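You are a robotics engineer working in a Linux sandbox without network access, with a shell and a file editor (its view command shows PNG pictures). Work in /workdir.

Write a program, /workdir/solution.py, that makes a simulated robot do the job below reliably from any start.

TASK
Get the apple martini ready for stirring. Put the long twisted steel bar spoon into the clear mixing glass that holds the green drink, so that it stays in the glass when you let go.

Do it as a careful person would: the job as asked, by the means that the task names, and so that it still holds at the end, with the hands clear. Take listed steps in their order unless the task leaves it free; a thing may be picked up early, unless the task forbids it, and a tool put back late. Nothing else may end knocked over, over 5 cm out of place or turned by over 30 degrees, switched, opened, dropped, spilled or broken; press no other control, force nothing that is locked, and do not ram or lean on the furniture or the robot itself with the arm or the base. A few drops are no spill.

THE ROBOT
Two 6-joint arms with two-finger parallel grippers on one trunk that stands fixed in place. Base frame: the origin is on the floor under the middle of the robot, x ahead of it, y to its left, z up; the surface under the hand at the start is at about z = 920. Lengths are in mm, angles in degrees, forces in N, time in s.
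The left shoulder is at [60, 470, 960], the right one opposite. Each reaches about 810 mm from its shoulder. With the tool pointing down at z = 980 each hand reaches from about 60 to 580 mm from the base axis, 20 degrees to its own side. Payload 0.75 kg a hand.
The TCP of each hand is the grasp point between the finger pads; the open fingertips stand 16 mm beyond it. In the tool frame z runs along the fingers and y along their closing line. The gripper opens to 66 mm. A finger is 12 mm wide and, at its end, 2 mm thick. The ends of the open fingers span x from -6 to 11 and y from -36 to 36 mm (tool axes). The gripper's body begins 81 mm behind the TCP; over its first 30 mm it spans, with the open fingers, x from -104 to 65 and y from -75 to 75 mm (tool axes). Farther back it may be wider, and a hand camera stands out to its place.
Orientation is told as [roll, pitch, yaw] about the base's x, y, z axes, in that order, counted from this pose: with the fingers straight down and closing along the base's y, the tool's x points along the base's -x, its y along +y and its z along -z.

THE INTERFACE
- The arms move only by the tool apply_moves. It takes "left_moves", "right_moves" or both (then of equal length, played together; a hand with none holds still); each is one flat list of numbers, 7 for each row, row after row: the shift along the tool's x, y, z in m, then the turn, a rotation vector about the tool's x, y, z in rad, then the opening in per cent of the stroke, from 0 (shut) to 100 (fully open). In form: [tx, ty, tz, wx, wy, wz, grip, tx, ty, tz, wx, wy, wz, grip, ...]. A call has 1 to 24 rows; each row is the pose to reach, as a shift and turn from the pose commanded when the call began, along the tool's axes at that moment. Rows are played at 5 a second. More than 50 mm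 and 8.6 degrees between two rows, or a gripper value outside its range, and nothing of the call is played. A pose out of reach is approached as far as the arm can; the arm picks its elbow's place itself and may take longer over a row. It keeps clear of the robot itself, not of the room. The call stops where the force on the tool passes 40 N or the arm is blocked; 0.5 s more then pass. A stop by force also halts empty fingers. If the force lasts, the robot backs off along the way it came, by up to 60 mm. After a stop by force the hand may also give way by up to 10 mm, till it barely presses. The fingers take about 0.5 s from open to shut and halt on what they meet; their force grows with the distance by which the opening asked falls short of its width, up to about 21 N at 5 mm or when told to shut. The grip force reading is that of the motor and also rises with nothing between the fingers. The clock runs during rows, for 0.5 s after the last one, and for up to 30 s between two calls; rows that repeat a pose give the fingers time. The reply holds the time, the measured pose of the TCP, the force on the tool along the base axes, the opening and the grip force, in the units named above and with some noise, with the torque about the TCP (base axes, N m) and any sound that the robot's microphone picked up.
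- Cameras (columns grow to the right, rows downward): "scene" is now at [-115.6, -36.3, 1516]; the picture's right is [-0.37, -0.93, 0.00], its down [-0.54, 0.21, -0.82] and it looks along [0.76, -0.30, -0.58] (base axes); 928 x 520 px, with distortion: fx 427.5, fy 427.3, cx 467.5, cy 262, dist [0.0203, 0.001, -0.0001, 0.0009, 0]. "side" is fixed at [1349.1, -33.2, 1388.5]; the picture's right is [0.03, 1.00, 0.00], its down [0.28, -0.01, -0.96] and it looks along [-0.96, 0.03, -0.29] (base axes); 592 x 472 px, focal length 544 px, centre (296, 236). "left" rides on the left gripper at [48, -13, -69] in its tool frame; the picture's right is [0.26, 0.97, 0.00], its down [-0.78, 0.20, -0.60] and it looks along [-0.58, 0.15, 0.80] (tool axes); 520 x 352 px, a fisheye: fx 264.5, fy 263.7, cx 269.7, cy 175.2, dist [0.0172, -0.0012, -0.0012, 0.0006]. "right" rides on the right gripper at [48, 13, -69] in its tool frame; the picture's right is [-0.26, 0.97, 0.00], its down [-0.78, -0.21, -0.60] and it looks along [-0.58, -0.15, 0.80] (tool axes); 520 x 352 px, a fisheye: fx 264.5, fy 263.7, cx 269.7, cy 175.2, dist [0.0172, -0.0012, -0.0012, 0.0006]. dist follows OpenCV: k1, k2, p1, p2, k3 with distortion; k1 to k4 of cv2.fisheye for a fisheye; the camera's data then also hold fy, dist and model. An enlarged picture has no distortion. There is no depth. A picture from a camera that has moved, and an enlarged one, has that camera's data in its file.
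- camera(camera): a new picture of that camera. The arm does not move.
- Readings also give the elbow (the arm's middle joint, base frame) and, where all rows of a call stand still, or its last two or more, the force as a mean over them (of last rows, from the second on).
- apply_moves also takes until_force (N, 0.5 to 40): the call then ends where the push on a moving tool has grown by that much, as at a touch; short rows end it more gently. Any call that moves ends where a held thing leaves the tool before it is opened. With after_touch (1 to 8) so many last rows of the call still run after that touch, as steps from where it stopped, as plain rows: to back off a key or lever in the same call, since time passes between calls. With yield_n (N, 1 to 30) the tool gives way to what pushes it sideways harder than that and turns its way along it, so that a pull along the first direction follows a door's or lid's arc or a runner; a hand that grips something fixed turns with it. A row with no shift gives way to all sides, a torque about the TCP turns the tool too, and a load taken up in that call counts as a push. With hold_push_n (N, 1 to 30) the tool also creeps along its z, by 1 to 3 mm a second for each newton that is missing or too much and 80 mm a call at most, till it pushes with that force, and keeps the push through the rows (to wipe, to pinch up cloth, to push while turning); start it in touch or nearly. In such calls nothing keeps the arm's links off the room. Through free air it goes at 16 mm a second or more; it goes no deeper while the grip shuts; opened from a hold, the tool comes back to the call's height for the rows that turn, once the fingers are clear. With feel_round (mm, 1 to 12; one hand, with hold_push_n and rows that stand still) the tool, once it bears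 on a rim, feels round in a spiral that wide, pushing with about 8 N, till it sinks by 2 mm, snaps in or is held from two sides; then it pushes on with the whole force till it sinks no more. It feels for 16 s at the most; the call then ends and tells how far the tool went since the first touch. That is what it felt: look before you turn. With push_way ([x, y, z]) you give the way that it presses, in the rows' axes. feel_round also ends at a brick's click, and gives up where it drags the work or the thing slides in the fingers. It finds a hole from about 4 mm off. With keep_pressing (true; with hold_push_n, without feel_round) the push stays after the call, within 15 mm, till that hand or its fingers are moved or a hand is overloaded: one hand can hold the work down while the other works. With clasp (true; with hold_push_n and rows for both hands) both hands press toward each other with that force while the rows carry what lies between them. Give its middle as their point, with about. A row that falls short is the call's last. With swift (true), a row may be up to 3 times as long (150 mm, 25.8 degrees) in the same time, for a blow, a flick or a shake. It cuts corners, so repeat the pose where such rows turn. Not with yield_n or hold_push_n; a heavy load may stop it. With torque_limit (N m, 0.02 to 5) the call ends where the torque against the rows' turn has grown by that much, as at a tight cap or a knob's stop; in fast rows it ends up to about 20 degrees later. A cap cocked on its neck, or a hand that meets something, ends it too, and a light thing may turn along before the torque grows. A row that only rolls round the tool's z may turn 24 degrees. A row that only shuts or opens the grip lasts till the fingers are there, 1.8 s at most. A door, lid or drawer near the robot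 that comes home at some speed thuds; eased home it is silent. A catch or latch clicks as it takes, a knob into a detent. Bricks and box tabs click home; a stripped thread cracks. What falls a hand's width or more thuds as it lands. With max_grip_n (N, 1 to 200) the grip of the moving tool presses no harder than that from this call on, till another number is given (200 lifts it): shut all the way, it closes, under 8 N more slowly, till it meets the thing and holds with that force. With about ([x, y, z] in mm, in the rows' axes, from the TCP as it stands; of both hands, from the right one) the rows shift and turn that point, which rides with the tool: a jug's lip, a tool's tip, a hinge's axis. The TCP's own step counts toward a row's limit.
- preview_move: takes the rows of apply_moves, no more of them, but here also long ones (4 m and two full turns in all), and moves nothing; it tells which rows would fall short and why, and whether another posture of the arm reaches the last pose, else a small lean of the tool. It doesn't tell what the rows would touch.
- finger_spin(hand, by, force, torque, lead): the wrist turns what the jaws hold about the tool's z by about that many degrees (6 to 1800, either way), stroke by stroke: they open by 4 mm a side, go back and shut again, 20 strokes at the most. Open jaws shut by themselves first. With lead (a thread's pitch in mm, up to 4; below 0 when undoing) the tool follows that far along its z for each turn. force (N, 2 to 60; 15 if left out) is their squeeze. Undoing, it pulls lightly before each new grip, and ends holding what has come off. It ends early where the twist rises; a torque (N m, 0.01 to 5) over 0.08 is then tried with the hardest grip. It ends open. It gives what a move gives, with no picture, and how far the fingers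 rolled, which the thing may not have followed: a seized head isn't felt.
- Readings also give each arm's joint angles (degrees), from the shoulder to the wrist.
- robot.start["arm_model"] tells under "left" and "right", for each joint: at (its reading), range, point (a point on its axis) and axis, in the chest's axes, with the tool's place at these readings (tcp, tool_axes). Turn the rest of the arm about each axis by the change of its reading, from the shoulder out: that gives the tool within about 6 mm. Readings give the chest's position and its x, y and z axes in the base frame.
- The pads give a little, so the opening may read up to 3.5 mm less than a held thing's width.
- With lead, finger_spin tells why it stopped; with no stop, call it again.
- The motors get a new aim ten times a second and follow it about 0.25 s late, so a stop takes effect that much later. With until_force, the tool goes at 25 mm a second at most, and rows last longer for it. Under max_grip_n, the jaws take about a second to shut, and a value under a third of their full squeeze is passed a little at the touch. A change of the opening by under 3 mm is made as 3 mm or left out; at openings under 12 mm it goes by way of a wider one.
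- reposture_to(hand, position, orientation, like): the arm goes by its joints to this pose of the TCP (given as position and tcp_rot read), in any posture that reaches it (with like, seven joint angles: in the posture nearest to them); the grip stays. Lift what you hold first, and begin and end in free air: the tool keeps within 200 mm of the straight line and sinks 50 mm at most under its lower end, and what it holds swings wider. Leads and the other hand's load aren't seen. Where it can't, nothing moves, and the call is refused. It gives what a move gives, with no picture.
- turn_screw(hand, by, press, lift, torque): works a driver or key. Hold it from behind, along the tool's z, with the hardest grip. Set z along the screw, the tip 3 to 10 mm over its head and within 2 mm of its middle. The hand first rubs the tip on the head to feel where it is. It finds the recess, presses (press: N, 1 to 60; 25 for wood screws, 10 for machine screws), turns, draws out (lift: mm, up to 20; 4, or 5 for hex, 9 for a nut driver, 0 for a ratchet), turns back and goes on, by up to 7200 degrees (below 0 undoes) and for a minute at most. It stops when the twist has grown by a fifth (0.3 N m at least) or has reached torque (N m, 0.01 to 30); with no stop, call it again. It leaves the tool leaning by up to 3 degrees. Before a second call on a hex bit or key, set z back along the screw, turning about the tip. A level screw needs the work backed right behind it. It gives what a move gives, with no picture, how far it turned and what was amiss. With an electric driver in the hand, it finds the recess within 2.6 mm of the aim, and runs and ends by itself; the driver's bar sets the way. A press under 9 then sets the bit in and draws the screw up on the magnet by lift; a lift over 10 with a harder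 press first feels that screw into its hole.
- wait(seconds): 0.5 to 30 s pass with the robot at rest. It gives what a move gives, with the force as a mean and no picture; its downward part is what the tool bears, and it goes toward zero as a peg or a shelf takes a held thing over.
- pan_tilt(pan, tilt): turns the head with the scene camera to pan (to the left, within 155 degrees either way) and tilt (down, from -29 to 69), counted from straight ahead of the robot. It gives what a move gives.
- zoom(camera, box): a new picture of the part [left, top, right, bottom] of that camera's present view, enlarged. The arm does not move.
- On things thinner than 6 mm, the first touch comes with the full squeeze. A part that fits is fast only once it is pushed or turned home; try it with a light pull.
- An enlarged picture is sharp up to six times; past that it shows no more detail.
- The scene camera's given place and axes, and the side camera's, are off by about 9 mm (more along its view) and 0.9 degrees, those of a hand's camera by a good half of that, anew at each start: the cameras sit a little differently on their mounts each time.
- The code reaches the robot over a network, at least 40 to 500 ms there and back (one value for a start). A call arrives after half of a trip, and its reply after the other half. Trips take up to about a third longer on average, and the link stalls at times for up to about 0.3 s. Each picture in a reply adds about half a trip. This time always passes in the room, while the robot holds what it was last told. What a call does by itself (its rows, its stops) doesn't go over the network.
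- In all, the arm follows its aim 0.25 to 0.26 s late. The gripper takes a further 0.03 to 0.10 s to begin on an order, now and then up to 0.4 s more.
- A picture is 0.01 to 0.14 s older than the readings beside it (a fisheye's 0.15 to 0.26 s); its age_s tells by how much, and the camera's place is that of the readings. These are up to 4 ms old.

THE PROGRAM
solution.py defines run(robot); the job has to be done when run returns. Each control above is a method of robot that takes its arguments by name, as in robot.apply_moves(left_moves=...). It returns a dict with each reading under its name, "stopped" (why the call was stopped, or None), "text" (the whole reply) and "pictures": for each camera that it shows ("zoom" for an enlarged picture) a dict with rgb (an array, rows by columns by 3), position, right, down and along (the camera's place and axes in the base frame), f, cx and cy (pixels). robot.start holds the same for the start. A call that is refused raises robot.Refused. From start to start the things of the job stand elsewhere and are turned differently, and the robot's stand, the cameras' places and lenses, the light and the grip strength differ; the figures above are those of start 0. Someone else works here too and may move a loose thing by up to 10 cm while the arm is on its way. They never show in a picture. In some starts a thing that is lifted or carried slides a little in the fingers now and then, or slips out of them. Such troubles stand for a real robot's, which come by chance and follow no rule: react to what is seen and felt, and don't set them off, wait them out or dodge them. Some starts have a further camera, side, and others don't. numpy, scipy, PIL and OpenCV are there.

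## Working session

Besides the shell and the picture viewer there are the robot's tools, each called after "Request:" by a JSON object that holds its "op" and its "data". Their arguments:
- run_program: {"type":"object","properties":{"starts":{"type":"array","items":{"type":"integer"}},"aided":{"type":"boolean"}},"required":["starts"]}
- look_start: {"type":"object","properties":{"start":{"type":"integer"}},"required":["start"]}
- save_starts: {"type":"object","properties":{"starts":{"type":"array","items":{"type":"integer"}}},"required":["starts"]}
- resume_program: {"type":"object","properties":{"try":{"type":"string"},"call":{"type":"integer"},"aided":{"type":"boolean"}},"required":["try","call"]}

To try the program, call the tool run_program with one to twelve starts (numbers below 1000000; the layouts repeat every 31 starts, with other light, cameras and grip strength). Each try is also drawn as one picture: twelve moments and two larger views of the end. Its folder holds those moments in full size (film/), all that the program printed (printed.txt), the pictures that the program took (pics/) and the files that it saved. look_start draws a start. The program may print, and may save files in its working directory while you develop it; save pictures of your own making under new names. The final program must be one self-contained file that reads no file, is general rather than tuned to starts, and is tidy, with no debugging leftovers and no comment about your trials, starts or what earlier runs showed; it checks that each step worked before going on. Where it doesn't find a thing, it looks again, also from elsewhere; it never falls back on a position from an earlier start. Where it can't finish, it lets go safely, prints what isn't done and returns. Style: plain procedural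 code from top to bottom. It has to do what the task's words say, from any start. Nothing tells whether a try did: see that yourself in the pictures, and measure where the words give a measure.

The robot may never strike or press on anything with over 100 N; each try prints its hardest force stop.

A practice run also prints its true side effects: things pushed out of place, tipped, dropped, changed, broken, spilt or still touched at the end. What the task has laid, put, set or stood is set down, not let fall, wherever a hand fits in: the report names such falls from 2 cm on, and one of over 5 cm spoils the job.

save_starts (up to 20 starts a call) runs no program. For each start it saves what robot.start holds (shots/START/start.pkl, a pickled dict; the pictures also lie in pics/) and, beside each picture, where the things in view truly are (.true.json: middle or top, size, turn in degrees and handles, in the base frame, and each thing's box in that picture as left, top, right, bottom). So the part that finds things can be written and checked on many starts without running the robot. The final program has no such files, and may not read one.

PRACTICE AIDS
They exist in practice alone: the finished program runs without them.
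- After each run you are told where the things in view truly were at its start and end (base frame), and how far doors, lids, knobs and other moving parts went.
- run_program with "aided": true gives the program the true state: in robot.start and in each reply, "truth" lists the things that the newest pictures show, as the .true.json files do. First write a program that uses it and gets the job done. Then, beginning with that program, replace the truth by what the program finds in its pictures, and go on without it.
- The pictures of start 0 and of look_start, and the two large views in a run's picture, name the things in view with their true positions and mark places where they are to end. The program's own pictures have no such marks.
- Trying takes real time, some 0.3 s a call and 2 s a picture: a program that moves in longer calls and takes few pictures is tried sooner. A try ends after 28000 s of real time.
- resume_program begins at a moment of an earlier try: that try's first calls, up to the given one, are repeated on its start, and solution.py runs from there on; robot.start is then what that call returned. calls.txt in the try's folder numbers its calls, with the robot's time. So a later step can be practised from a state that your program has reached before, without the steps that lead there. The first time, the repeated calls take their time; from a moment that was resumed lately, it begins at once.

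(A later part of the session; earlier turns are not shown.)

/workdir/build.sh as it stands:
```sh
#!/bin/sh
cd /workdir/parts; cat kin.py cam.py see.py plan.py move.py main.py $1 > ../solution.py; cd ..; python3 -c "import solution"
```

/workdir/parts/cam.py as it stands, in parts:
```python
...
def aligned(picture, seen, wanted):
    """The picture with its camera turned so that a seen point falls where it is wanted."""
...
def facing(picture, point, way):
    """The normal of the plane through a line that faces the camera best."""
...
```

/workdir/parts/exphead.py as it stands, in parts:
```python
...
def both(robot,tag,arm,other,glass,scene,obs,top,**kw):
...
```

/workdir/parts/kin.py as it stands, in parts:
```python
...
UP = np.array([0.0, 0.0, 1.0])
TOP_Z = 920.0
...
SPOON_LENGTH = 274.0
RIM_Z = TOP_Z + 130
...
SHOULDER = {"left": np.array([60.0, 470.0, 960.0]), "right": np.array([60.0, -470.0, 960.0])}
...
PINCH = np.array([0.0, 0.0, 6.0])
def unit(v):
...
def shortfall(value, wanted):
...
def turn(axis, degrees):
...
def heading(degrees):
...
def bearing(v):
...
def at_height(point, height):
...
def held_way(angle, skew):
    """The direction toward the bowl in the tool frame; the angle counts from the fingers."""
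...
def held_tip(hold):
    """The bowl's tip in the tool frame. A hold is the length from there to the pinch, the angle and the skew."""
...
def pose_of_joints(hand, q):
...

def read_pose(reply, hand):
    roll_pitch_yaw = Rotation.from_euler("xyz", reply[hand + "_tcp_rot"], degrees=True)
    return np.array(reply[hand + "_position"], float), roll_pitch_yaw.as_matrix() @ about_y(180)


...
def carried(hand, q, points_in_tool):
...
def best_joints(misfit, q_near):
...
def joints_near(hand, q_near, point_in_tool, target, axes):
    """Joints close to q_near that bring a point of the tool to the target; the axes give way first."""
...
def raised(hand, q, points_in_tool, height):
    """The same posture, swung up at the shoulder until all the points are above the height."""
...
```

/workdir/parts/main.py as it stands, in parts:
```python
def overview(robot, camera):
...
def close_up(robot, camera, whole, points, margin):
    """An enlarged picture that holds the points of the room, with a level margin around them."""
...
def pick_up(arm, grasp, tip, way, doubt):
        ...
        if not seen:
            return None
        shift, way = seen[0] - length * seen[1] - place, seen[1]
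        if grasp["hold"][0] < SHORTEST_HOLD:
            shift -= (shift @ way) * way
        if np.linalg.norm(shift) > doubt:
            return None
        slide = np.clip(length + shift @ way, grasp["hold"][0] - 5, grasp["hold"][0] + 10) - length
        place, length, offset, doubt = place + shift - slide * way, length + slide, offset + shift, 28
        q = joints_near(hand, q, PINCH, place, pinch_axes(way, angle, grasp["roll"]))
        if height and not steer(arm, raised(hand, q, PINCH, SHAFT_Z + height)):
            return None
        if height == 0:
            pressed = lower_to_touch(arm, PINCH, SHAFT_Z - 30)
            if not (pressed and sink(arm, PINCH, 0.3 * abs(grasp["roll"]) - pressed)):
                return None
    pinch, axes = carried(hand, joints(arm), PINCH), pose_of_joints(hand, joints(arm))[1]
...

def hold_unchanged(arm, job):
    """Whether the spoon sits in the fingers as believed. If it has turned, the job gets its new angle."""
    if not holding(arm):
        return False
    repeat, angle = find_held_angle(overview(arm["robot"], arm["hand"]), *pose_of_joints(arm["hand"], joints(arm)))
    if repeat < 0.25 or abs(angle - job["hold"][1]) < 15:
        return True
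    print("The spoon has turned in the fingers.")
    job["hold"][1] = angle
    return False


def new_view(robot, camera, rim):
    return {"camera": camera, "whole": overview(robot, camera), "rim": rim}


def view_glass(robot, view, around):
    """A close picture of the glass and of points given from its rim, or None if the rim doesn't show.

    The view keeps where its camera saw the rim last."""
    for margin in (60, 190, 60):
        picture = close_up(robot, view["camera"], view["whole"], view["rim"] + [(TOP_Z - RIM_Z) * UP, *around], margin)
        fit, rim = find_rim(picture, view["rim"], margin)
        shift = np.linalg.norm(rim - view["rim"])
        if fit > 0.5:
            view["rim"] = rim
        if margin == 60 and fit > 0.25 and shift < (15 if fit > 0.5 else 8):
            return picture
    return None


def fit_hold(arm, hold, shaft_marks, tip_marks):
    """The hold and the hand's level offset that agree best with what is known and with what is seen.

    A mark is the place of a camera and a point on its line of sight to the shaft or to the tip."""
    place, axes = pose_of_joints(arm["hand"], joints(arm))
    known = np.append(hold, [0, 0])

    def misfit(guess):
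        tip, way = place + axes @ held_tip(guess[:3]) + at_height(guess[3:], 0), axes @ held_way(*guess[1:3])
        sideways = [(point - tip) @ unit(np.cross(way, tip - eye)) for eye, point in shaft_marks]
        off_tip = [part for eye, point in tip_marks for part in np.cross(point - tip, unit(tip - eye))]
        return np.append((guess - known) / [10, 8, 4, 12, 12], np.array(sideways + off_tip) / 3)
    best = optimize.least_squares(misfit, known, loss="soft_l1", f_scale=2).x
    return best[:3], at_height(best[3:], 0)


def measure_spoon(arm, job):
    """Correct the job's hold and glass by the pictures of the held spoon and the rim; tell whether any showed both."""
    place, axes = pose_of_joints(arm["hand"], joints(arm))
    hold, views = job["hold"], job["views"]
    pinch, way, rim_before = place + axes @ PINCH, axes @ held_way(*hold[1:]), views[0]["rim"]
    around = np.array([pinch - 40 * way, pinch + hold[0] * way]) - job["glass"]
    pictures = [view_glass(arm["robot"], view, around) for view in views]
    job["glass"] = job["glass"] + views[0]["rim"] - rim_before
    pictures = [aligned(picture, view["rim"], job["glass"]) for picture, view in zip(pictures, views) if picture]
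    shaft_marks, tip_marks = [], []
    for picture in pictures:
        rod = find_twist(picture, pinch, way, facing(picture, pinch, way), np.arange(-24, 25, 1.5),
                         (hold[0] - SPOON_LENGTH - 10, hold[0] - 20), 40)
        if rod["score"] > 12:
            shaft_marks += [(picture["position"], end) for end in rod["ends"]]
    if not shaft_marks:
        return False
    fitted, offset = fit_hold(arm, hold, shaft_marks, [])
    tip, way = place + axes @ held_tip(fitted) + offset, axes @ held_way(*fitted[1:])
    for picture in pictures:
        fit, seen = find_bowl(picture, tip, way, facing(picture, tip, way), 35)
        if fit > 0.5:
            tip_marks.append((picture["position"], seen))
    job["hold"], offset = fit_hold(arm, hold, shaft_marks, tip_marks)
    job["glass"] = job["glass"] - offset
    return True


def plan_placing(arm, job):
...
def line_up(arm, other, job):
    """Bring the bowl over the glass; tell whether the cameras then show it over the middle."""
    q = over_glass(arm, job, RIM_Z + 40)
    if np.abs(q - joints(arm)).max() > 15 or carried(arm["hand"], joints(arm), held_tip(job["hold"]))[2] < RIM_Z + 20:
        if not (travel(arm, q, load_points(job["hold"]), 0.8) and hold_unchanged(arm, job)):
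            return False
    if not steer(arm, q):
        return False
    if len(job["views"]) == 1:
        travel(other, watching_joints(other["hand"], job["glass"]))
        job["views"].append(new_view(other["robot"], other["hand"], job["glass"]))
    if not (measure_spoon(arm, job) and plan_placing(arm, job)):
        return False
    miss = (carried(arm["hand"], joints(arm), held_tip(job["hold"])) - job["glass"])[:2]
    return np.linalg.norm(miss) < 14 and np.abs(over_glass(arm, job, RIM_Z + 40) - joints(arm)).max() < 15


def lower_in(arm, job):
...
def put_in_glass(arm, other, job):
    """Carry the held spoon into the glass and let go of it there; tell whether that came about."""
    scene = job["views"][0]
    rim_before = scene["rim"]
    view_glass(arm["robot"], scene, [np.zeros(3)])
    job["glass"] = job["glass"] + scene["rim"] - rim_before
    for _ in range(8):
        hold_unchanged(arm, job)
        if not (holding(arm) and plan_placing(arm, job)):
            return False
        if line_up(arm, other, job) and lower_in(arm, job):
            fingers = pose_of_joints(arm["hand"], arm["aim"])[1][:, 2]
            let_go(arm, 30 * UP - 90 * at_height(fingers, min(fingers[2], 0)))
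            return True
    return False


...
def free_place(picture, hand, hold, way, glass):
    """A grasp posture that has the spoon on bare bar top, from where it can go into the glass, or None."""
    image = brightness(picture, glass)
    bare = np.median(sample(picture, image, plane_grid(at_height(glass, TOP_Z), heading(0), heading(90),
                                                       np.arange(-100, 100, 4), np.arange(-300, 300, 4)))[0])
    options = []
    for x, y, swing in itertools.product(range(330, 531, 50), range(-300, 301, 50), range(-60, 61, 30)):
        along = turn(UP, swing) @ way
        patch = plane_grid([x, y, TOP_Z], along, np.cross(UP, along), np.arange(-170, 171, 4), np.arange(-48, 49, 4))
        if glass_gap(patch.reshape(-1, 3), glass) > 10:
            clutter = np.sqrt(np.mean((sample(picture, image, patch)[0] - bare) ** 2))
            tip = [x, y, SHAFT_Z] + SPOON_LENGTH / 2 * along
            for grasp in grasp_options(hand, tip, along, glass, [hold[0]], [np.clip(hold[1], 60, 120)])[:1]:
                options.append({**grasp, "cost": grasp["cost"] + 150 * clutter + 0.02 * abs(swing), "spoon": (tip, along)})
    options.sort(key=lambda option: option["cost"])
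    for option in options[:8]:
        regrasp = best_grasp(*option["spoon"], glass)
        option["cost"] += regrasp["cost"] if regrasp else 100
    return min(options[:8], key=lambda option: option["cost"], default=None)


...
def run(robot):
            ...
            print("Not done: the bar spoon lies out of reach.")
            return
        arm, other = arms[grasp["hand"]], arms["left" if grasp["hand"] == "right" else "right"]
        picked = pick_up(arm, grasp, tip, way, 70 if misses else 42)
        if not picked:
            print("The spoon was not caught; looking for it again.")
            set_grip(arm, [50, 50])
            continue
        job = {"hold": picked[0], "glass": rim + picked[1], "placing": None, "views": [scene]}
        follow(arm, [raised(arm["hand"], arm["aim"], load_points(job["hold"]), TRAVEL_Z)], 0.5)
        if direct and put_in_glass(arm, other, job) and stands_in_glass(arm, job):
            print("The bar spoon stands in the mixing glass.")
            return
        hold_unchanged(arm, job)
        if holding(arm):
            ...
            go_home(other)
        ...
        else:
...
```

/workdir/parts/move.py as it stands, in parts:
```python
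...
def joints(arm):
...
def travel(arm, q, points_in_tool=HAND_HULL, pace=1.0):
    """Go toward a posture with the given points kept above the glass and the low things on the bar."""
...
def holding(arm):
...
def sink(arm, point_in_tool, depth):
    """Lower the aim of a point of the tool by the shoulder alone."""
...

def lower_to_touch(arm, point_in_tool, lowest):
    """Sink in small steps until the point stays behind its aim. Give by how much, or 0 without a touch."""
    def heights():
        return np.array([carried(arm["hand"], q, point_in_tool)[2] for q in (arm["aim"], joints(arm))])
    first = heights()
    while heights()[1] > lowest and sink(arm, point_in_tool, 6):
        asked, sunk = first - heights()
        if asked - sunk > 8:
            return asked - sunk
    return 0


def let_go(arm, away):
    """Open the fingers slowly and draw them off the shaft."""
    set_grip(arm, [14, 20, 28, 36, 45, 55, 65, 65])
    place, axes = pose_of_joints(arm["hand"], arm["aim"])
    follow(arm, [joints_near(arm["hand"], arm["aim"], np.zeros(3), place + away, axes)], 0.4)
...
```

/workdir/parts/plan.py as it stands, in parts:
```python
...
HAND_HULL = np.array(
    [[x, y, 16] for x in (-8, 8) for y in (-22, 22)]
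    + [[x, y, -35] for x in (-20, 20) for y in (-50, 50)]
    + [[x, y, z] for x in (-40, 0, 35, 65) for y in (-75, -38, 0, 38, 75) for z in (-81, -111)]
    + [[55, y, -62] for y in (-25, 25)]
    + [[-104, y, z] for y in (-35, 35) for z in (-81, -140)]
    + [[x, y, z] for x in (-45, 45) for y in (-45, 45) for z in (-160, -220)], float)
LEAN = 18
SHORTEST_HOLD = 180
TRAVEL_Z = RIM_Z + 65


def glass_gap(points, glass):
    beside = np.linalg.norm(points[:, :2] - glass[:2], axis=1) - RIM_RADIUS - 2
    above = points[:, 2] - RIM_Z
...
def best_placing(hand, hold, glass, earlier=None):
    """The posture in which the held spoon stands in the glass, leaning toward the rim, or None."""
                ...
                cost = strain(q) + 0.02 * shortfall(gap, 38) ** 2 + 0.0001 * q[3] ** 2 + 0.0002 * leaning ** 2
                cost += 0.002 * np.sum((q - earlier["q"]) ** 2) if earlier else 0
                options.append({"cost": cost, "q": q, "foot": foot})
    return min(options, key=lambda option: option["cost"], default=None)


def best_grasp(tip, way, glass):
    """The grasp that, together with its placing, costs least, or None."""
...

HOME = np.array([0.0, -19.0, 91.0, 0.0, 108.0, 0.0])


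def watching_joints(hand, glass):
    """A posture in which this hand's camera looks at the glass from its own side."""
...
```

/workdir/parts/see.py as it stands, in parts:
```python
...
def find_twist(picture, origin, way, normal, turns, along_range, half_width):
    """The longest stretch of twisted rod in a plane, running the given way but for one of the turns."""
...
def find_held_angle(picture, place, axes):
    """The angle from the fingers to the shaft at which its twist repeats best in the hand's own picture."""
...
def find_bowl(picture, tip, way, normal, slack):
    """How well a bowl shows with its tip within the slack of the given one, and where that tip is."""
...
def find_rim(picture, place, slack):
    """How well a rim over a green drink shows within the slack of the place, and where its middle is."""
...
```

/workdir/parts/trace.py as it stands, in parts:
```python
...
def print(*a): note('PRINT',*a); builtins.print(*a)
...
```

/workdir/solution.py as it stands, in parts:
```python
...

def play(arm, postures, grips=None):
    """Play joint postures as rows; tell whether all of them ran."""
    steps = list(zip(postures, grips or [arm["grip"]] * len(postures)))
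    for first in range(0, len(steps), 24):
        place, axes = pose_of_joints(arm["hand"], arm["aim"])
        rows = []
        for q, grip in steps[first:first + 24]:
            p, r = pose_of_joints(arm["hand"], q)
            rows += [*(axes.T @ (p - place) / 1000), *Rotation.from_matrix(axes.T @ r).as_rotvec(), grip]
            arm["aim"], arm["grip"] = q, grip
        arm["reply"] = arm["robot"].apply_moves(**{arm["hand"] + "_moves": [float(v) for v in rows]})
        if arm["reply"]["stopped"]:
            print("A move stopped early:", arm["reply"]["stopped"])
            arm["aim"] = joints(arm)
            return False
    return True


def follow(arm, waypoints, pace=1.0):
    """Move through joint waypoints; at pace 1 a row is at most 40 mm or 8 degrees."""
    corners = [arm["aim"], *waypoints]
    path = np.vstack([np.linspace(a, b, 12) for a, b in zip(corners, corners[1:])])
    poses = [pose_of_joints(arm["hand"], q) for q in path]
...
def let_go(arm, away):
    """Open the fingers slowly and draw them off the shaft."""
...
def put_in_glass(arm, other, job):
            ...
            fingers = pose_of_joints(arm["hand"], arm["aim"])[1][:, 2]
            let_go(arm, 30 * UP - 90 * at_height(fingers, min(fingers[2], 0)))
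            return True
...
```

```bash
cd /workdir && cat parts/trace.py && cat lg.sh show.py dev.py; ls; ls runs 2>/dev/null | tail -20
```

```text
# ---- development wrapper ----
import pickle, functools, builtins, traceback, time as _time
np.set_printoptions(precision=1, suppress=True, linewidth=250)
REC=[]; LINES=[]; ST={'truth':{},'time':0,'n':0,'pic':0}
def note(*a): LINES.append(f"{ST['time']:6.1f} #{ST['n']:<3d} "+' '.join(str(x) for x in a))
def print(*a): note('PRINT',*a); builtins.print(*a)
def short(v):
    if isinstance(v,dict): return '{'+' '.join(f"{k}={short(x)}" for k,x in v.items() if k not in('robot','reply','whole'))+'}' if 'rgb' not in v else f"pic{v.get('id')}"
    if isinstance(v,(tuple,list)): return '('+', '.join(short(x) for x in v)+')'
    if isinstance(v,np.ndarray):
        if v.shape==(3,) and abs(np.linalg.norm(v)-1)<1e-6: return f"<{bearing(v):.1f}|{np.degrees(np.arcsin(v[2])):.0f}>"
        return ' '.join(str(v).split())
    if isinstance(v,(float,np.floating)): return f"{v:.2f}"
    return str(v)
def tru():
    t=ST['truth']
    return ' '.join(f"{n[:3]}={t[n]['centre']}"+(f" yaw {t[n]['yaw']} tilt {t[n]['tilt']}" if n[0]=='b' else '') for n in ('bar spoon','mixing glass') if n in t)
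class Spy:
    def __init__(s,robot): s.r=robot; s.start=robot.start; s.Refused=robot.Refused
    def __getattr__(s,name):
        def call(**kw):
            R=getattr(s.r,name)(**kw); ST['n']+=1; ST['time']=R.get('time',ST['time'])
            if R.get('truth'): ST['truth']={x['name']:x for x in R['truth']}
            for k,p in (R.get('pictures') or {}).items():
                p=R['pictures'][k]=dict(p); p['id']=len(REC); p['cam']=kw.get('camera')
                q=dict(p); q['rgb']=cv2.imencode('.jpg',p['rgb'],[1,97])[1]; REC.append(dict(pic=q,truth=ST['truth'],tag=name))
            if name=='apply_moves':
                h=list(kw)[0][:-6]
                note(f"   move {h} {len(kw[h+'_moves'])//7} p={R[h+'_position']} q={short(read_joints(R,h))} F={R[h+'_force']} o={R[h+'_opening']}",tru())
            return R
        return call
def spy(name):
    f=globals()[name]
    def g(*a,**k):
        r=f(*a,**k)
        pics=[x for x in a if isinstance(x,dict) and 'rgb' in x]
        if pics: REC[pics[0]['id']].setdefault('calls',[]).append((name,{k:v for k,v in pics[0].items() if k!='rgb'},a[1:] if a[0] is pics[0] else None,r))
        if name=='find_twist' and ST.get('quiet'): ST['quiet'].append(round(r['score'])); return r
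        note(name,short(pics) if pics else '','->',short(r))
        if name=='measure_spoon' and 'bar spoon' in ST['truth'] and 'mixing glass' in ST['truth']:
            arm=a[0]; hold,glass=a[1]['hold'],a[1]['glass']; c=carried(arm['hand'],joints(arm),held_tip(hold-[137,0,0]))
            g0=at_height(ST['truth']['mixing glass']['centre'],RIM_Z)
            note('      CHECK centre-rim error',(c-glass)-(np.array(ST['truth']['bar spoon']['centre'])-g0),'glass error',glass-g0,'hold',hold,'tip-rim',carried(arm['hand'],joints(arm),held_tip(hold))-glass)
        return r
    globals()[name]=g
for _n in 'find_twist find_bowl find_rim find_held_angle search_spoon survey best_grasp look_between_fingers pick_up lower_to_touch measure_spoon put_in_glass free_place'.split():
    if _n in globals(): spy(_n)
_stands=stands_in_glass
def stands_in_glass(*a):
    ST['quiet']=[0,0]; r=_stands(*a); s=ST.pop('quiet'); s=np.array(s[2:] or [0]*24).reshape(24,-1); note('stands',r,s[s.sum(1).argmax()]); return r
_look=look_between_fingers
def look_between_fingers(*a):
    ST['quiet']=[0]; r=_look(*a); s=ST.pop('quiet'); sp=ST['truth'].get('bar spoon'); e=''
    if r and sp:
        w=heading(sp['yaw']); d=r[0]-190*r[1]-(np.array(sp['centre'])-53*w); e=f"err along {d@w:.0f} side {np.cross(w,d)[2]:.0f} yaw {(bearing(r[1])-sp['yaw']+180)%360-180:.0f}"
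    note('   LOOK pic',len(REC)-1,'score',max(s),e); return r
_run=run
def run(robot):
    try: _run(Spy(robot))
    except Exception: print(traceback.format_exc())
    finally:
        builtins.print('calls',ST['n'],'time',ST['time'])
        pickle.dump(REC,open('rec.pkl','wb')); open('log.txt','w').write('\n'.join(LINES)+'\n')
#!/bin/sh
grep -E "${2:-PRINT|LOOK|CHECK|held_angle|best_grasp|pick_up|stands|free_place|survey}" runs/$1/log.txt | sed 's/centre-rim error/err/; s/glass error/gl/; s/  */ /g' | cut -c1-${3:-170}
exec(open('dev.py').read())
ims=[]
for a in sys.argv[1:]:
    run,ids=a.split(':'); R=list(recs(run)); ims+=[drawn(R[int(i)]) for i in ids.split(',')]
montage(ims,min(3,len(ims)),(600,420))
import json,pickle,glob,time,os,sys
for _n in ('kin','cam','see','plan','move','main'):
    exec(open(f'/workdir/parts/{_n}.py').read())
np.set_printoptions(precision=1,suppress=True,linewidth=200)
def recs(pat,*tags):
    for f in sorted(glob.glob(f'runs/{pat}/rec.pkl')):
        for r in pickle.load(open(f,'rb')):
            if not tags or r['tag'] in tags:
                if r['pic']['rgb'].ndim<3: r['pic']['rgb']=cv2.imdecode(r['pic']['rgb'],1)
                r['run']=f.split('/')[1]; yield r
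def fit(i,size):
    k=min(size[0]/i.shape[1],size[1]/i.shape[0]); j=cv2.resize(np.ascontiguousarray(i),None,fx=k,fy=k,interpolation=cv2.INTER_AREA if k<1 else cv2.INTER_CUBIC)[:size[1],:size[0]]
    o=np.zeros((size[1],size[0],3),np.uint8); o[:j.shape[0],:j.shape[1]]=j; return o
def montage(ims,cols,size,name='v/a.png'):
    ims=[fit(i,size) for i in ims]
    while len(ims)%cols: ims.append(ims[0]*0)
    cv2.imwrite(name,np.vstack([np.hstack(ims[i:i+cols]) for i in range(0,len(ims),cols)])[...,::-1])
def drawn(r):
    im=r['pic']['rgb'].copy(); calls=r.get('calls',[])
    tw=[c for c in calls if c[0]=='find_twist']
    if len(tw)>3: calls=[c for c in calls if c[0]!='find_twist']+[max(tw,key=lambda c:c[3]['score'])]
    for name,pic,a,res in calls:
        P=lambda p:tuple(int(v) for v in project(pic,p))
        if name=='find_twist':
            for e in res['ends']: cv2.circle(im,P(e),7,(255,0,0),1)
            cv2.putText(im,f"{res['score']:.0f}",P(res['ends'][0]+[12,12,0]),0,0.5,(255,0,0))
        if name in('find_bowl','find_rim'):
            cv2.drawMarker(im,P(res[1]),(0,0,255),0,9); cv2.putText(im,f" {res[0]:.2f}",P(res[1]),0,0.5,(0,0,255))
    cv2.putText(im,f"{r['run']} {r['pic'].get('id')}",(4,18),0,0.6,(0,255,255),2); return im
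build.sh
dev.py
lay.pkl
lg.sh
old
parts
pics
runs
shots
show.py
solution.py
start0
t1.py
t_plan.py
v
008_start1
008_start10
008_start16
008_start22
008_start24
008_start28
008_start7
008_start9
009_start1
009_start13
009_start17
009_start3
010_start0
010_start12
010_start17
010_start18
010_start2
010_start22
010_start4
010_start8
```

```bash
cd /workdir && mkdir -p old/v10 && cp parts/*.py old/v10/ && python3 - <<'EOF'
import re
def sub(path, old, new):
    s=open(path).read(); assert s.count(old)==1,(path,old[:60],s.count(old)); open(path,'w').write(s.replace(old,new))
def func(path,name,new):
    s=open(path).read(); m=re.search(r'^def '+name+r'\(.*?(?=^\S|\Z)',s[s.index('def '+name+'('):][0:0]+s,flags=re.S|re.M)
    i=s.index('def '+name+'('); j=re.search(r'\n\n\n|\Z',s[i:]).start()+i
    if new: s=s[:i]+new.strip('\n')+('\n' if j==len(s) else '')+s[j:]
    else: s=s[:i]+s[j+3:]
    open(path,'w').write(s)
open('edit.py','w').write('''import re
def sub(path, old, new):
    path='/workdir/parts/'+path+'.py'
    s=open(path).read(); assert s.count(old)==1,(path,old[:60],s.count(old)); open(path,'w').write(s.replace(old,new))
def func(path,name,new):
    path='/workdir/parts/'+path+'.py'
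    s=open(path).read()
    i=s.index('def '+name+'('); j=re.search(r'\\n\\n\\n|\\Z',s[i:]).start()+i
    if new: s=s[:i]+new.strip('\\n')+('\\n' if j==len(s) else '')+s[j:]
    else: s=s[:i]+s[j+3:]
    open(path,'w').write(s)
''')
EOF
python3 - <<'EOF'
import sys; sys.path.insert(0,'/workdir')
from edit import *
func('kin','read_pose','')
func('move','lower_to_touch','''
def lower_to_touch(arm, point_in_tool, lowest):
    """Sink in small steps until the point stays behind its aim. Give by how much, or 0 without a touch.

    Until the point is under way, friction alone may hold it back much farther."""
    def heights():
        return np.array([carried(arm["hand"], q, point_in_tool)[2] for q in (arm["aim"], joints(arm))])
    first, under_way = heights(), False
    while heights()[1] > lowest and sink(arm, point_in_tool, 6):
        asked, sunk = first - heights()
        if not under_way and sunk > 3:
            first, under_way = heights(), True
        elif asked - sunk > (8 if under_way else 32):
            return asked - sunk
    return 0
''')
sub('plan','''HOME = np.array([0.0, -19.0, 91.0, 0.0, 108.0, 0.0])


''','')
sub('plan','''TRAVEL_Z = RIM_Z + 65
''','''TRAVEL_Z = RIM_Z + 65
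HOME = np.array([0.0, -19.0, 91.0, 0.0, 108.0, 0.0])
# Places for the left hand's camera, from the rim; the right hand's are mirrored.
VIEWPOINTS = np.array([[0.0, 310.0, 240.0], [-170.0, 290.0, 280.0]])
''')
func('plan','watching_joints','''
def watching_joints(hand, glass, viewpoint):
    """A posture in which this hand's camera looks at the glass from its own side."""
    side = 1 if hand == "left" else -1
    eye_in_tool, sight_in_tool = np.array([48.0, -13.0 * side, -69.0]), unit(np.array([-0.45, 0.13 * side, 0.88]))
    rim = at_height(glass, RIM_Z)
    eye_wanted = rim + viewpoint * [1, side, 1]
    usual = np.array([-20.0 * side, 20, 60, -80 * side, 70, -95 * side])

    def misfit(q):
        p, r = pose_of_joints(hand, q)
        eye = p + r @ eye_in_tool
        return np.concatenate([0.2 * (eye - eye_wanted), 300 * (unit(rim - eye) - r @ sight_in_tool),
                               [40 * r[2, 1], shortfall(q[2], 52)], 0.03 * (q - usual)])
    return best_joints(misfit, usual)
''')
sub('plan','''                cost += 0.002 * np.sum((q - earlier["q"]) ** 2) if earlier else 0
''','''                cost += 0.004 * shortfall(abs(outward + facing - bearing(glass)), CLEAR_SIGHT) ** 2
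                cost += 0.002 * np.sum((q - earlier["q"]) ** 2) if earlier else 0
''')
sub('plan','''LEAN = 18
''','''LEAN = 18
CLEAR_SIGHT = 40
''')
EOF
cat > t2.py <<'EOF'
exec(open('dev.py').read())
L=pickle.load(open('lay.pkl','rb'))
print(type(L), (L[0] if not isinstance(L,dict) else list(L.items())[0]))
for hand in SHOULDER:
  for g in ([376,-141],[376,108],[571,-141],[571,108],[470,0]):
    for v in VIEWPOINTS:
        q=watching_joints(hand,np.array(g,float),v); p,r=pose_of_joints(hand,q); s=1 if hand=='left' else -1
        print(hand,g,q,'eye',p+r@[48,-13*s,-69]-at_height(g,RIM_Z),'x',r[:,0].round(2))
EOF
python3 t2.py
```

```text
<class 'list'> (array([522.,  65., 932.]), -171.0, array([485., -98., 985.]))
left [376, -141] [-30.7  -6.2  95.5 -75.2  51.  -99.9] eye [  0.5 310.  240.1] x [ 0.  -0.2  1. ]
left [376, -141] [ -59.   -26.8  107.2   -8.5   21.5 -162. ] eye [-137.   307.6  277.1] x [-0.1 -0.2  1. ]
left [376, 108] [ 16.2 -12.7 102.2 -78.9  96.7 -89.2] eye [  0.4 309.8 240.2] x [ 0.  -0.2  1. ]
left [376, 108] [  27.4  -55.7  118.9  -72.4   85.  -119. ] eye [-169.1  289.1  280.4] x [ 0.1 -0.2  1. ]
left [571, -141] [ -20.    27.3   51.2  -71.8   61.3 -110.1] eye [-12.4 314.1 232.8] x [ 0.1 -0.2  1. ]
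left [571, -141] [ -41.8   -5.    85.8  -22.2   23.8 -156.8] eye [-167.8  291.8  279.6] x [ 0.1 -0.2  1. ]
left [571, 108] [   9.8   26.    51.9  -79.2   92.  -102.2] eye [ -2.3 309.8 238.7] x [ 0.  -0.2  1. ]
left [571, 108] [   6.1  -21.   101.1  -68.6   60.2 -109.6] eye [-169.5  290.1  280.1] x [ 0.1 -0.2  1. ]
left [470, 0] [ -4.    3.1  84.6 -78.1  77.3 -94.9] eye [  0.2 309.9 240.1] x [ 0.  -0.2  1. ]
left [470, 0] [ -28.9  -35.7  111.4  -39.2   34.6 -140.6] eye [-168.2  291.4  279.9] x [ 0.1 -0.2  1. ]
right [376, -141] [-22.2 -10.6 100.2  78.7 102.6  88. ] eye [   0.4 -309.8  240.2] x [0.  0.2 1. ]
right [376, -141] [-50.  -51.8 118.   81.6 104.4 111.4] eye [-168.3 -289.3  280.4] x [0.1 0.2 1. ]
right [376, 108] [25.5 -9.1 98.6 76.3 56.  98.1] eye [   0.5 -309.9  240.2] x [0.  0.2 1. ]
right [376, 108] [ 56.6 -32.2 110.7   9.9  23.6 162. ] eye [-141.2 -306.4  277.3] x [-0.   0.2  1. ]
right [571, -141] [-13.6  26.3  51.7  79.9  95.  101.9] eye [  -5.3 -309.4  237.1] x [0.1 0.2 1. ]
right [571, -141] [-13.6 -20.  100.2  71.2  67.1 106.6] eye [-169.6 -290.   280.2] x [0.1 0.2 1. ]
right [571, 108] [ 16.1  26.7  51.5  72.9  66.1 108.7] eye [  -7.7 -312.2  235.6] x [0.1 0.2 1. ]
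right [571, 108] [ 37.4  -9.   90.1  31.3  25.5 147.7] eye [-168.2 -291.5  279.5] x [0.1 0.2 1. ]
right [470, 0] [ 4.   3.1 84.6 78.1 77.3 94.9] eye [   0.2 -309.9  240.1] x [0.  0.2 1. ]
right [470, 0] [ 28.9 -35.7 111.4  39.2  34.6 140.6] eye [-168.2 -291.4  279.9] x [0.1 0.2 1. ]
```

```bash
cd /workdir && for f in kin cam see plan move main; do diff -q old/v10/$f.py parts/$f.py; done; grep -n "VIEWPOINTS\|CLEAR_SIGHT\|under_way\|read_pose\|watching_joints" parts/{kin,cam,see,plan,move,main,trace}.py
```

```text
Files old/v10/kin.py and parts/kin.py differ
Files old/v10/plan.py and parts/plan.py differ
Files old/v10/move.py and parts/move.py differ
parts/plan.py:12:CLEAR_SIGHT = 40
parts/plan.py:17:VIEWPOINTS = np.array([[0.0, 310.0, 240.0], [-170.0, 290.0, 280.0]])
parts/plan.py:69:                cost += 0.004 * shortfall(abs(outward + facing - bearing(glass)), CLEAR_SIGHT) ** 2
parts/plan.py:90:def watching_joints(hand, glass, viewpoint):
parts/move.py:73:    first, under_way = heights(), False
parts/move.py:76:        if not under_way and sunk > 3:
parts/move.py:77:            first, under_way = heights(), True
parts/move.py:78:        elif asked - sunk > (8 if under_way else 32):
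parts/main.py:45:            travel(arms[camera], watching_joints(camera, spots[0]))
parts/main.py:216:        travel(other, watching_joints(other["hand"], job["glass"]))
parts/main.py:258:    travel(arm, watching_joints(arm["hand"], glass))
```

```bash
cd /workdir && python3 - <<'EOF'
from edit import *
sub('plan','[-170.0, 290.0, 280.0]','[-130.0, 340.0, 290.0]')
sub('main','watching_joints(camera, spots[0])','watching_joints(camera, spots[0], VIEWPOINTS[1])')
sub('main','offset + shift, 28','offset + shift, 35')
func('main','hold_unchanged','''
def hold_unchanged(arm, job):
    """Whether the spoon sits in the fingers as at the last look. If it has turned, the job's hold turns with it."""
    if not holding(arm):
        return False
    repeat, angle = find_held_angle(overview(arm["robot"], arm["hand"]), *pose_of_joints(arm["hand"], joints(arm)))
    if repeat < 0.28:
        return True
    change, job["seen_angle"] = angle - job.get("seen_angle", angle), angle
    if abs(change) < 10:
        return True
    print("The spoon has turned in the fingers.")
    job["hold"][1] += change
    return False
''')
func('main','view_glass','''
def find_rim_again(robot, view):
    """Tell whether the rim shows in the view, which keeps where its camera saw the rim last."""
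    for margin in (60, 190, 60):
        picture = close_up(robot, view["camera"], view["whole"], [view["rim"], at_height(view["rim"], TOP_Z)], margin + 20)
        fit, rim = find_rim(picture, view["rim"], margin)
        shift = np.linalg.norm(rim - view["rim"])
        if fit > 0.5:
            view["rim"] = rim
        if margin == 60 and fit > 0.25 and shift < (15 if fit > 0.5 else 8):
            return True
    return False


def pictures_near_glass(robot, job, points):
    """Close pictures of points given from the rim, from each view that shows the rim, aligned on it.

    The job's glass moves along if the head sees that the glass has been moved."""
    views, rim_before = job["views"], job["views"][0]["rim"]
    usable = [view for view in views if find_rim_again(robot, view)]
    job["glass"] = job["glass"] + views[0]["rim"] - rim_before
    return [aligned(close_up(robot, view["camera"], view["whole"], view["rim"] + points, 50), view["rim"], job["glass"])
            for view in usable]


def watch(arm, job):
    """Bring this hand's camera to its next viewpoint and make that the job's second view."""
    travel(arm, watching_joints(arm["hand"], job["glass"], next(job["viewpoints"])))
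    job["views"][1:] = [new_view(arm["robot"], arm["hand"], job["glass"])]
''')
func('main','fit_hold','''
def fit_hold(arm, job, shaft_marks, tip_marks):
    """The hold and the hand's level offset that agree best with what is known and with what is seen.

    A mark is the place of a camera and a point on its line of sight to the shaft or to the tip.
    The watching hand's camera may be rolled a little about its line of sight to the rim."""
    place, axes = pose_of_joints(arm["hand"], joints(arm))
    known, glass, head = np.append(job["hold"], [0, 0, 0]), job["glass"], job["views"][0]["whole"]["position"]

    def misfit(guess):
        tip, way = place + axes @ held_tip(guess[:3]) + at_height(guess[3:5], 0), axes @ held_way(*guess[1:3])

        def from_tip(eye, point):
            return glass + turn(glass - eye, 0 if np.allclose(eye, head, atol=5) else guess[5]) @ (point - glass) - tip
        sideways = [from_tip(eye, point) @ unit(np.cross(way, tip - eye)) for eye, point in shaft_marks]
        off_tip = [part for eye, point in tip_marks for part in np.cross(from_tip(eye, point), unit(tip - eye))]
        return np.append((guess - known) / [10, 8, 4, 12, 12, 4], np.array(sideways + off_tip) / 3)
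    best = optimize.least_squares(misfit, known, loss="soft_l1", f_scale=2).x
    return best[:3], at_height(best[3:5], 0)


def find_held_twist(picture, pinch, way, length):
    """The twist of the held spoon, which may also slope toward the camera."""
    normal = facing(picture, pinch, way)
    tilts = [turn(np.cross(normal, way), slope) for slope in range(-21, 22, 7)]
    return max((find_twist(picture, pinch, tilt @ way, tilt @ normal, range(-26, 27, 2),
                           (length - SPOON_LENGTH - 10, length - 20), 40) for tilt in tilts), key=lambda rod: rod["score"])
''')
func('main','measure_spoon','''
def measure_spoon(arm, job):
    """Correct the job's hold and glass by the pictures of the held spoon and the rim; tell how many showed both."""
    place, axes = pose_of_joints(arm["hand"], joints(arm))
    pinch, way, length = place + axes @ PINCH, axes @ held_way(*job["hold"][1:]), job["hold"][0]
    pictures = pictures_near_glass(arm["robot"], job, np.array([pinch - 60 * way, pinch + length * way]) - job["glass"])
    rods = [(picture["position"], find_held_twist(picture, pinch, way, length)) for picture in pictures]
    shaft_marks = [(eye, end) for eye, rod in rods if rod["score"] > 15 for end in rod["ends"]]
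    if shaft_marks:
        hold, offset = fit_hold(arm, job, shaft_marks, [])
        tip, way = place + axes @ held_tip(hold) + offset, axes @ held_way(*hold[1:])
        bowls = [(picture["position"], *find_bowl(picture, tip, way, facing(picture, tip, way), 35)) for picture in pictures]
        job["hold"], offset = fit_hold(arm, job, shaft_marks, [(eye, seen) for eye, fit, seen in bowls if fit > 0.5])
        job["glass"] = job["glass"] - offset
    return len(shaft_marks) // 2
''')
sub('main','''    if len(job["views"]) == 1:
        travel(other, watching_joints(other["hand"], job["glass"]))
        job["views"].append(new_view(other["robot"], other["hand"], job["glass"]))
    if not (measure_spoon(arm, job) and plan_placing(arm, job)):
        return False
''','''    if len(job["views"]) == 1:
        watch(other, job)
    sightings = measure_spoon(arm, job)
    if sightings < 2:
        watch(other, job)
        sightings += measure_spoon(arm, job)
    if not (sightings and plan_placing(arm, job)):
        return False
''')
sub('main','''    scene = job["views"][0]
    rim_before = scene["rim"]
    view_glass(arm["robot"], scene, [np.zeros(3)])
    job["glass"] = job["glass"] + scene["rim"] - rim_before
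''','''    views_of_glass(arm["robot"], job)
''')
func('main','pictures_near_glass','''
def views_of_glass(robot, job):
    """The views that show the rim now. The job's glass moves along if the head sees that it has been moved."""
    head, rim_before = job["views"][0], job["views"][0]["rim"]
    views = [view for view in job["views"] if find_rim_again(robot, view)]
    job["glass"] = job["glass"] + head["rim"] - rim_before
    return views


def pictures_near_glass(robot, job, points):
    """Close pictures of the points from the views that show the rim, each aligned on the rim."""
    return [aligned(close_up(robot, view["camera"], view["whole"], points + view["rim"] - job["glass"], 50),
                    view["rim"], job["glass"]) for view in views_of_glass(robot, job)]
''')
sub('main','np.array([pinch - 60 * way, pinch + length * way]) - job["glass"])','np.array([pinch - 60 * way, pinch + length * way]))')
func('main','stands_in_glass','''
def stands_in_glass(arms, job):
    """Whether the head and both hands, standing clear, see a twisted rod lean out of the glass."""
    robot = arms["left"]["robot"]
    for arm in arms.values():
        travel(arm, watching_joints(arm["hand"], job["glass"], VIEWPOINTS[1]))
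    job["views"][1:] = [new_view(robot, hand, job["glass"]) for hand in arms]
    around = [[0, 0, -50], *([x, y, 115] for x in (-65, 65) for y in (-65, 65))]
    pictures = pictures_near_glass(robot, job, job["glass"] + around)
    totals = []
    for degrees in range(0, 360, 15):
        rest, way = job["glass"] + 38 * heading(degrees), unit(0.65 * heading(degrees) + UP)
        rods = [find_twist(picture, rest, way, facing(picture, rest, way), range(-6, 7, 2), (-80, 125), 10)
                for picture in pictures]
        totals.append(sum(np.clip(rod["score"] - 5, 0, 35) for rod in rods))
    return max(totals) > 25
''')
sub('main','range(-300, 301, 50), range(-60, 61, 30)','range(-200, 201, 50), range(-60, 61, 30)')
sub('main','''        job = {"hold": picked[0], "glass": rim + picked[1], "placing": None, "views": [scene]}
''','''        job = {"hold": picked[0], "glass": rim + picked[1], "placing": None, "views": [scene],
               "viewpoints": itertools.cycle(VIEWPOINTS)}
        hold_unchanged(arm, job)
''')
sub('main','''        if direct and put_in_glass(arm, other, job) and stands_in_glass(arm, job):
            print("The bar spoon stands in the mixing glass.")
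            return
''','''        if direct and holding(arm):
            put_in_glass(arm, other, job)
            if not holding(arm) and stands_in_glass(arms, job):
                print("The bar spoon stands in the mixing glass.")
                return
''')
EOF
cat > t3.py <<'EOF'
exec(open('dev.py').read())
L=pickle.load(open('lay.pkl','rb'))
# clearance of the retreating hand from the standing spoon
def seg_dist(P,a,b):
    t=np.clip((P-a)@(b-a)/((b-a)@(b-a)),0,1); return np.linalg.norm(P-a-t[:,None]*(b-a),axis=1).min()
for i,(c,yaw,g) in enumerate(L):
    way=heading(yaw); tip=c+137*way; glass=at_height(g,RIM_Z)
    gr=best_grasp(tip,way,glass)
    if not gr: print(i,'none'); continue
    h=gr['hand']; pl=best_placing(h,gr['hold'],glass); q=pl['q']; p,r=pose_of_joints(h,q); f=r[:,2]
    q1=joints_near(h,q,np.zeros(3),p+30*UP-90*at_height(f,min(f[2],0)),r)
    out=[]
    for v in VIEWPOINTS:
        qw=watching_joints(h,glass,v)
        path=[raised(h,s,HAND_HULL,TRAVEL_Z) for s in np.linspace(q1,qw,24)]
        lean=unit(at_height(glass-pl['foot'],0))
        d=lambda ls,path=path:min(seg_dist(carried(h,s,HAND_HULL),glass+38*l,glass+38*l+140*unit(0.65*l+UP)) for s in path for l in ls)
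        out+=[d([turn(UP,a)@lean for a in(-30,0,30)]),d([heading(a) for a in range(0,360,20)])]
    print(i,h[0],gr['hold'][:2],f"cost {gr['cost']:.1f} {pl['cost']:.1f} front {bearing(f):.0f} lean {(bearing(lean)-bearing(f)+180)%360-180:.0f}",q,'start',round(d([turn(UP,a)@lean for a in(-30,0,30)],[q1])),np.array(out).round())
EOF
python3 t3.py
```

```text
0 l [180. 100.] cost 12.2 5.8 front -50 lean 147 [-52.   37.   82.9  -2.  -55.3  -8. ] start 9 [91. 88. 97. 93.]
1 l [180.  80.] cost 0.1 1.0 front -66 lean -64 [-54.9  39.1  48.5 -26.3  23.4  44.2] start 65 [67.  4. 67. 12.]
2 r [180.  80.] cost 1.3 0.1 front 53 lean -0 [53.2 34.9 49.9  0.  33.2  0. ] start 114 [114.   3. 114.  11.]
3 r [180.  80.] cost 0.8 1.0 front 53 lean -64 [ 43.6  36.9  52.4  25.2  21.3 -10.3] start 65 [68.  3. 68. 10.]
4 l [180.  80.] cost 1.4 0.1 front -56 lean -0 [-56.3  36.8  46.5  -0.   34.6   0. ] start 114 [114.   5. 114.  15.]
5 l [180.  80.] cost 0.1 1.0 front -61 lean -64 [-50.7  40.5  46.1 -25.2  24.4  43.1] start 65 [67.  5. 67. 14.]
6 l [180.  80.] cost 0.1 0.1 front -37 lean -0 [-36.6  21.8  71.6  -0.   24.7  -0. ] start 114 [106.   3. 114.   4.]
7 l [180.  80.] cost 0.1 0.6 front -66 lean -33 [-53.2  39.2  43.9 -21.   34.7  33. ] start 94 [94. 11. 94. 16.]
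8 r [180. 100.] cost 1.6 5.8 front 42 lean -147 [ 43.5  38.6  79.9   2.  -53.9   7.9] start 9 [ 75.  72. 102. 100.]
9 l [180.  80.] cost 0.1 0.1 front -57 lean -0 [-56.9  26.8  63.5   0.   27.7   0. ] start 114 [114.   4. 114.  16.]
10 r [180.  80.] cost 0.1 0.1 front 52 lean 0 [52.3 28.9 60.1  0.  29.  -0. ] start 114 [114.   1. 114.   9.]
11 r [180.  80.] cost 0.1 0.1 front 54 lean 0 [54.3  8.7 90.7  0.  18.7 -0. ] start 114 [114.   4. 114.   6.]
12 l [195.  90.] cost 3.4 0.8 front -65 lean 0 [-45.   12.5  89.  -69.3  20.7  74.5] start 114 [114.   5. 114.  11.]
13 r [180.  80.] cost 0.1 0.1 front 37 lean 0 [36.8 10.  88.9 -0.  19.1  0. ] start 114 [104.   4. 114.   2.]
14 r [180.  80.] cost 0.1 0.1 front 35 lean 0 [34.6 16.7 79.3  0.  22.  -0. ] start 114 [102.   3. 114.   5.]
15 r [180.  80.] cost 0.3 0.1 front 53 lean 0 [53.  17.  78.8 -0.  22.2  0. ] start 114 [114.   3. 114.  11.]
16 r [180.  80.] cost 0.1 0.1 front 49 lean -0 [48.6 12.6 85.2 -0.  20.2  0. ] start 114 [114.   2. 114.   5.]
17 r [180. 100.] cost 0.8 5.8 front 44 lean -147 [ 45.6  26.9 101.5   1.6 -63.8   8.4] start 10 [ 87.  81. 110. 108.]
18 r [180. 100.] cost 3.6 5.8 front 55 lean 147 [ 53.7  29.5  96.9  -1.7 -61.8  -8.3] start 10 [ 83.  78. 101.  99.]
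19 r [180.  80.] cost 0.4 0.1 front 53 lean 0 [52.6 37.3 45.7  0.  35.   0. ] start 114 [114.   4. 114.  10.]
20 r [180.  80.] cost 0.1 0.1 front 56 lean 0 [55.6 20.1 74.1 -0.  23.8 -0. ] start 114 [114.   4. 114.  14.]
21 l [180.  80.] cost 0.1 0.4 front -52 lean 33 [-45.7  38.3  45.4 -10.7  32.2   1.9] start 94 [93.  4. 94. 13.]
22 l [180.  80.] cost 0.1 1.0 front -44 lean -64 [-53.1  40.5  45.9  22.2  23.9  -7.1] start 65 [67.  3. 67.  7.]
23 l [180.  80.] cost 0.9 0.1 front -49 lean 0 [-48.7  29.   59.9  -0.   29.1   0. ] start 114 [114.   2. 114.   6.]
24 r [180.  80.] cost 0.1 0.1 front 53 lean 0 [52.7 27.7 62.1  0.  28.2  0. ] start 114 [114.   2. 114.  10.]
25 r [180.  80.] cost 0.1 0.1 front 58 lean -0 [58.3 36.2 47.7 -0.  34.1  0. ] start 114 [114.   3. 114.  18.]
26 r [195.  90.] cost 1.2 0.8 front 55 lean 0 [ 34.8  13.6  87.4  68.   20.8 -73.2] start 114 [114.   3. 114.  11.]
27 r [180.  80.] cost 0.1 0.1 front 48 lean 0 [48.5 24.1 67.8 -0.  26.   0. ] start 114 [114.   2. 114.   5.]
28 r [180.  80.] cost 0.1 1.0 front 48 lean 64 [ 57.7  34.9  55.9 -27.2  20.   12.4] start 65 [68.  3. 68.  8.]
29 r [180.  80.] cost 0.1 0.1 front 42 lean -0 [42.5 10.1 88.7 -0.  19.2  0. ] start 114 [110.   1. 114.   8.]
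30 l [195.  80.] cost 0.5 0.0 front -44 lean 0 [-43.5  24.1  65.1  -0.   28.8   0. ] start 118 [116.   2. 118.   9.]
```

```bash
cd /workdir && python3 - <<'EOF'
from edit import *
sub('main','let_go(arm, 30 * UP - 90 * at_height(fingers, min(fingers[2], 0)))','let_go(arm, 15 * UP - 130 * unit(at_height(fingers, min(fingers[2], 0))))')
func('move','play','''
def play(arm, postures, grips=None):
    """Play joint postures as rows; tell whether all of them ran."""
    robot, hand, steps = arm["robot"], arm["hand"], list(zip(postures, grips or [arm["grip"]] * len(postures)))
    for first in range(0, len(steps), 24):
        place, axes = pose_of_joints(hand, arm["aim"])
        rows = []
        for q, grip in steps[first:first + 24]:
            p, r = pose_of_joints(hand, q)
            rows += [*(axes.T @ (p - place) / 1000), *Rotation.from_matrix(axes.T @ r).as_rotvec(), grip]
        try:
            arm["reply"] = robot.apply_moves(**{hand + "_moves": [float(v) for v in rows]})
        except robot.Refused as refusal:
            print("A move was refused:", refusal)
            return False
        arm["aim"], arm["grip"] = q, grip
        if arm["reply"]["stopped"]:
            print("A move stopped early:", arm["reply"]["stopped"])
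            arm["aim"] = joints(arm)
            return False
    return True
''')
EOF
./build.sh trace.py && wc -l solution.py
```

```text
914 solution.py
```

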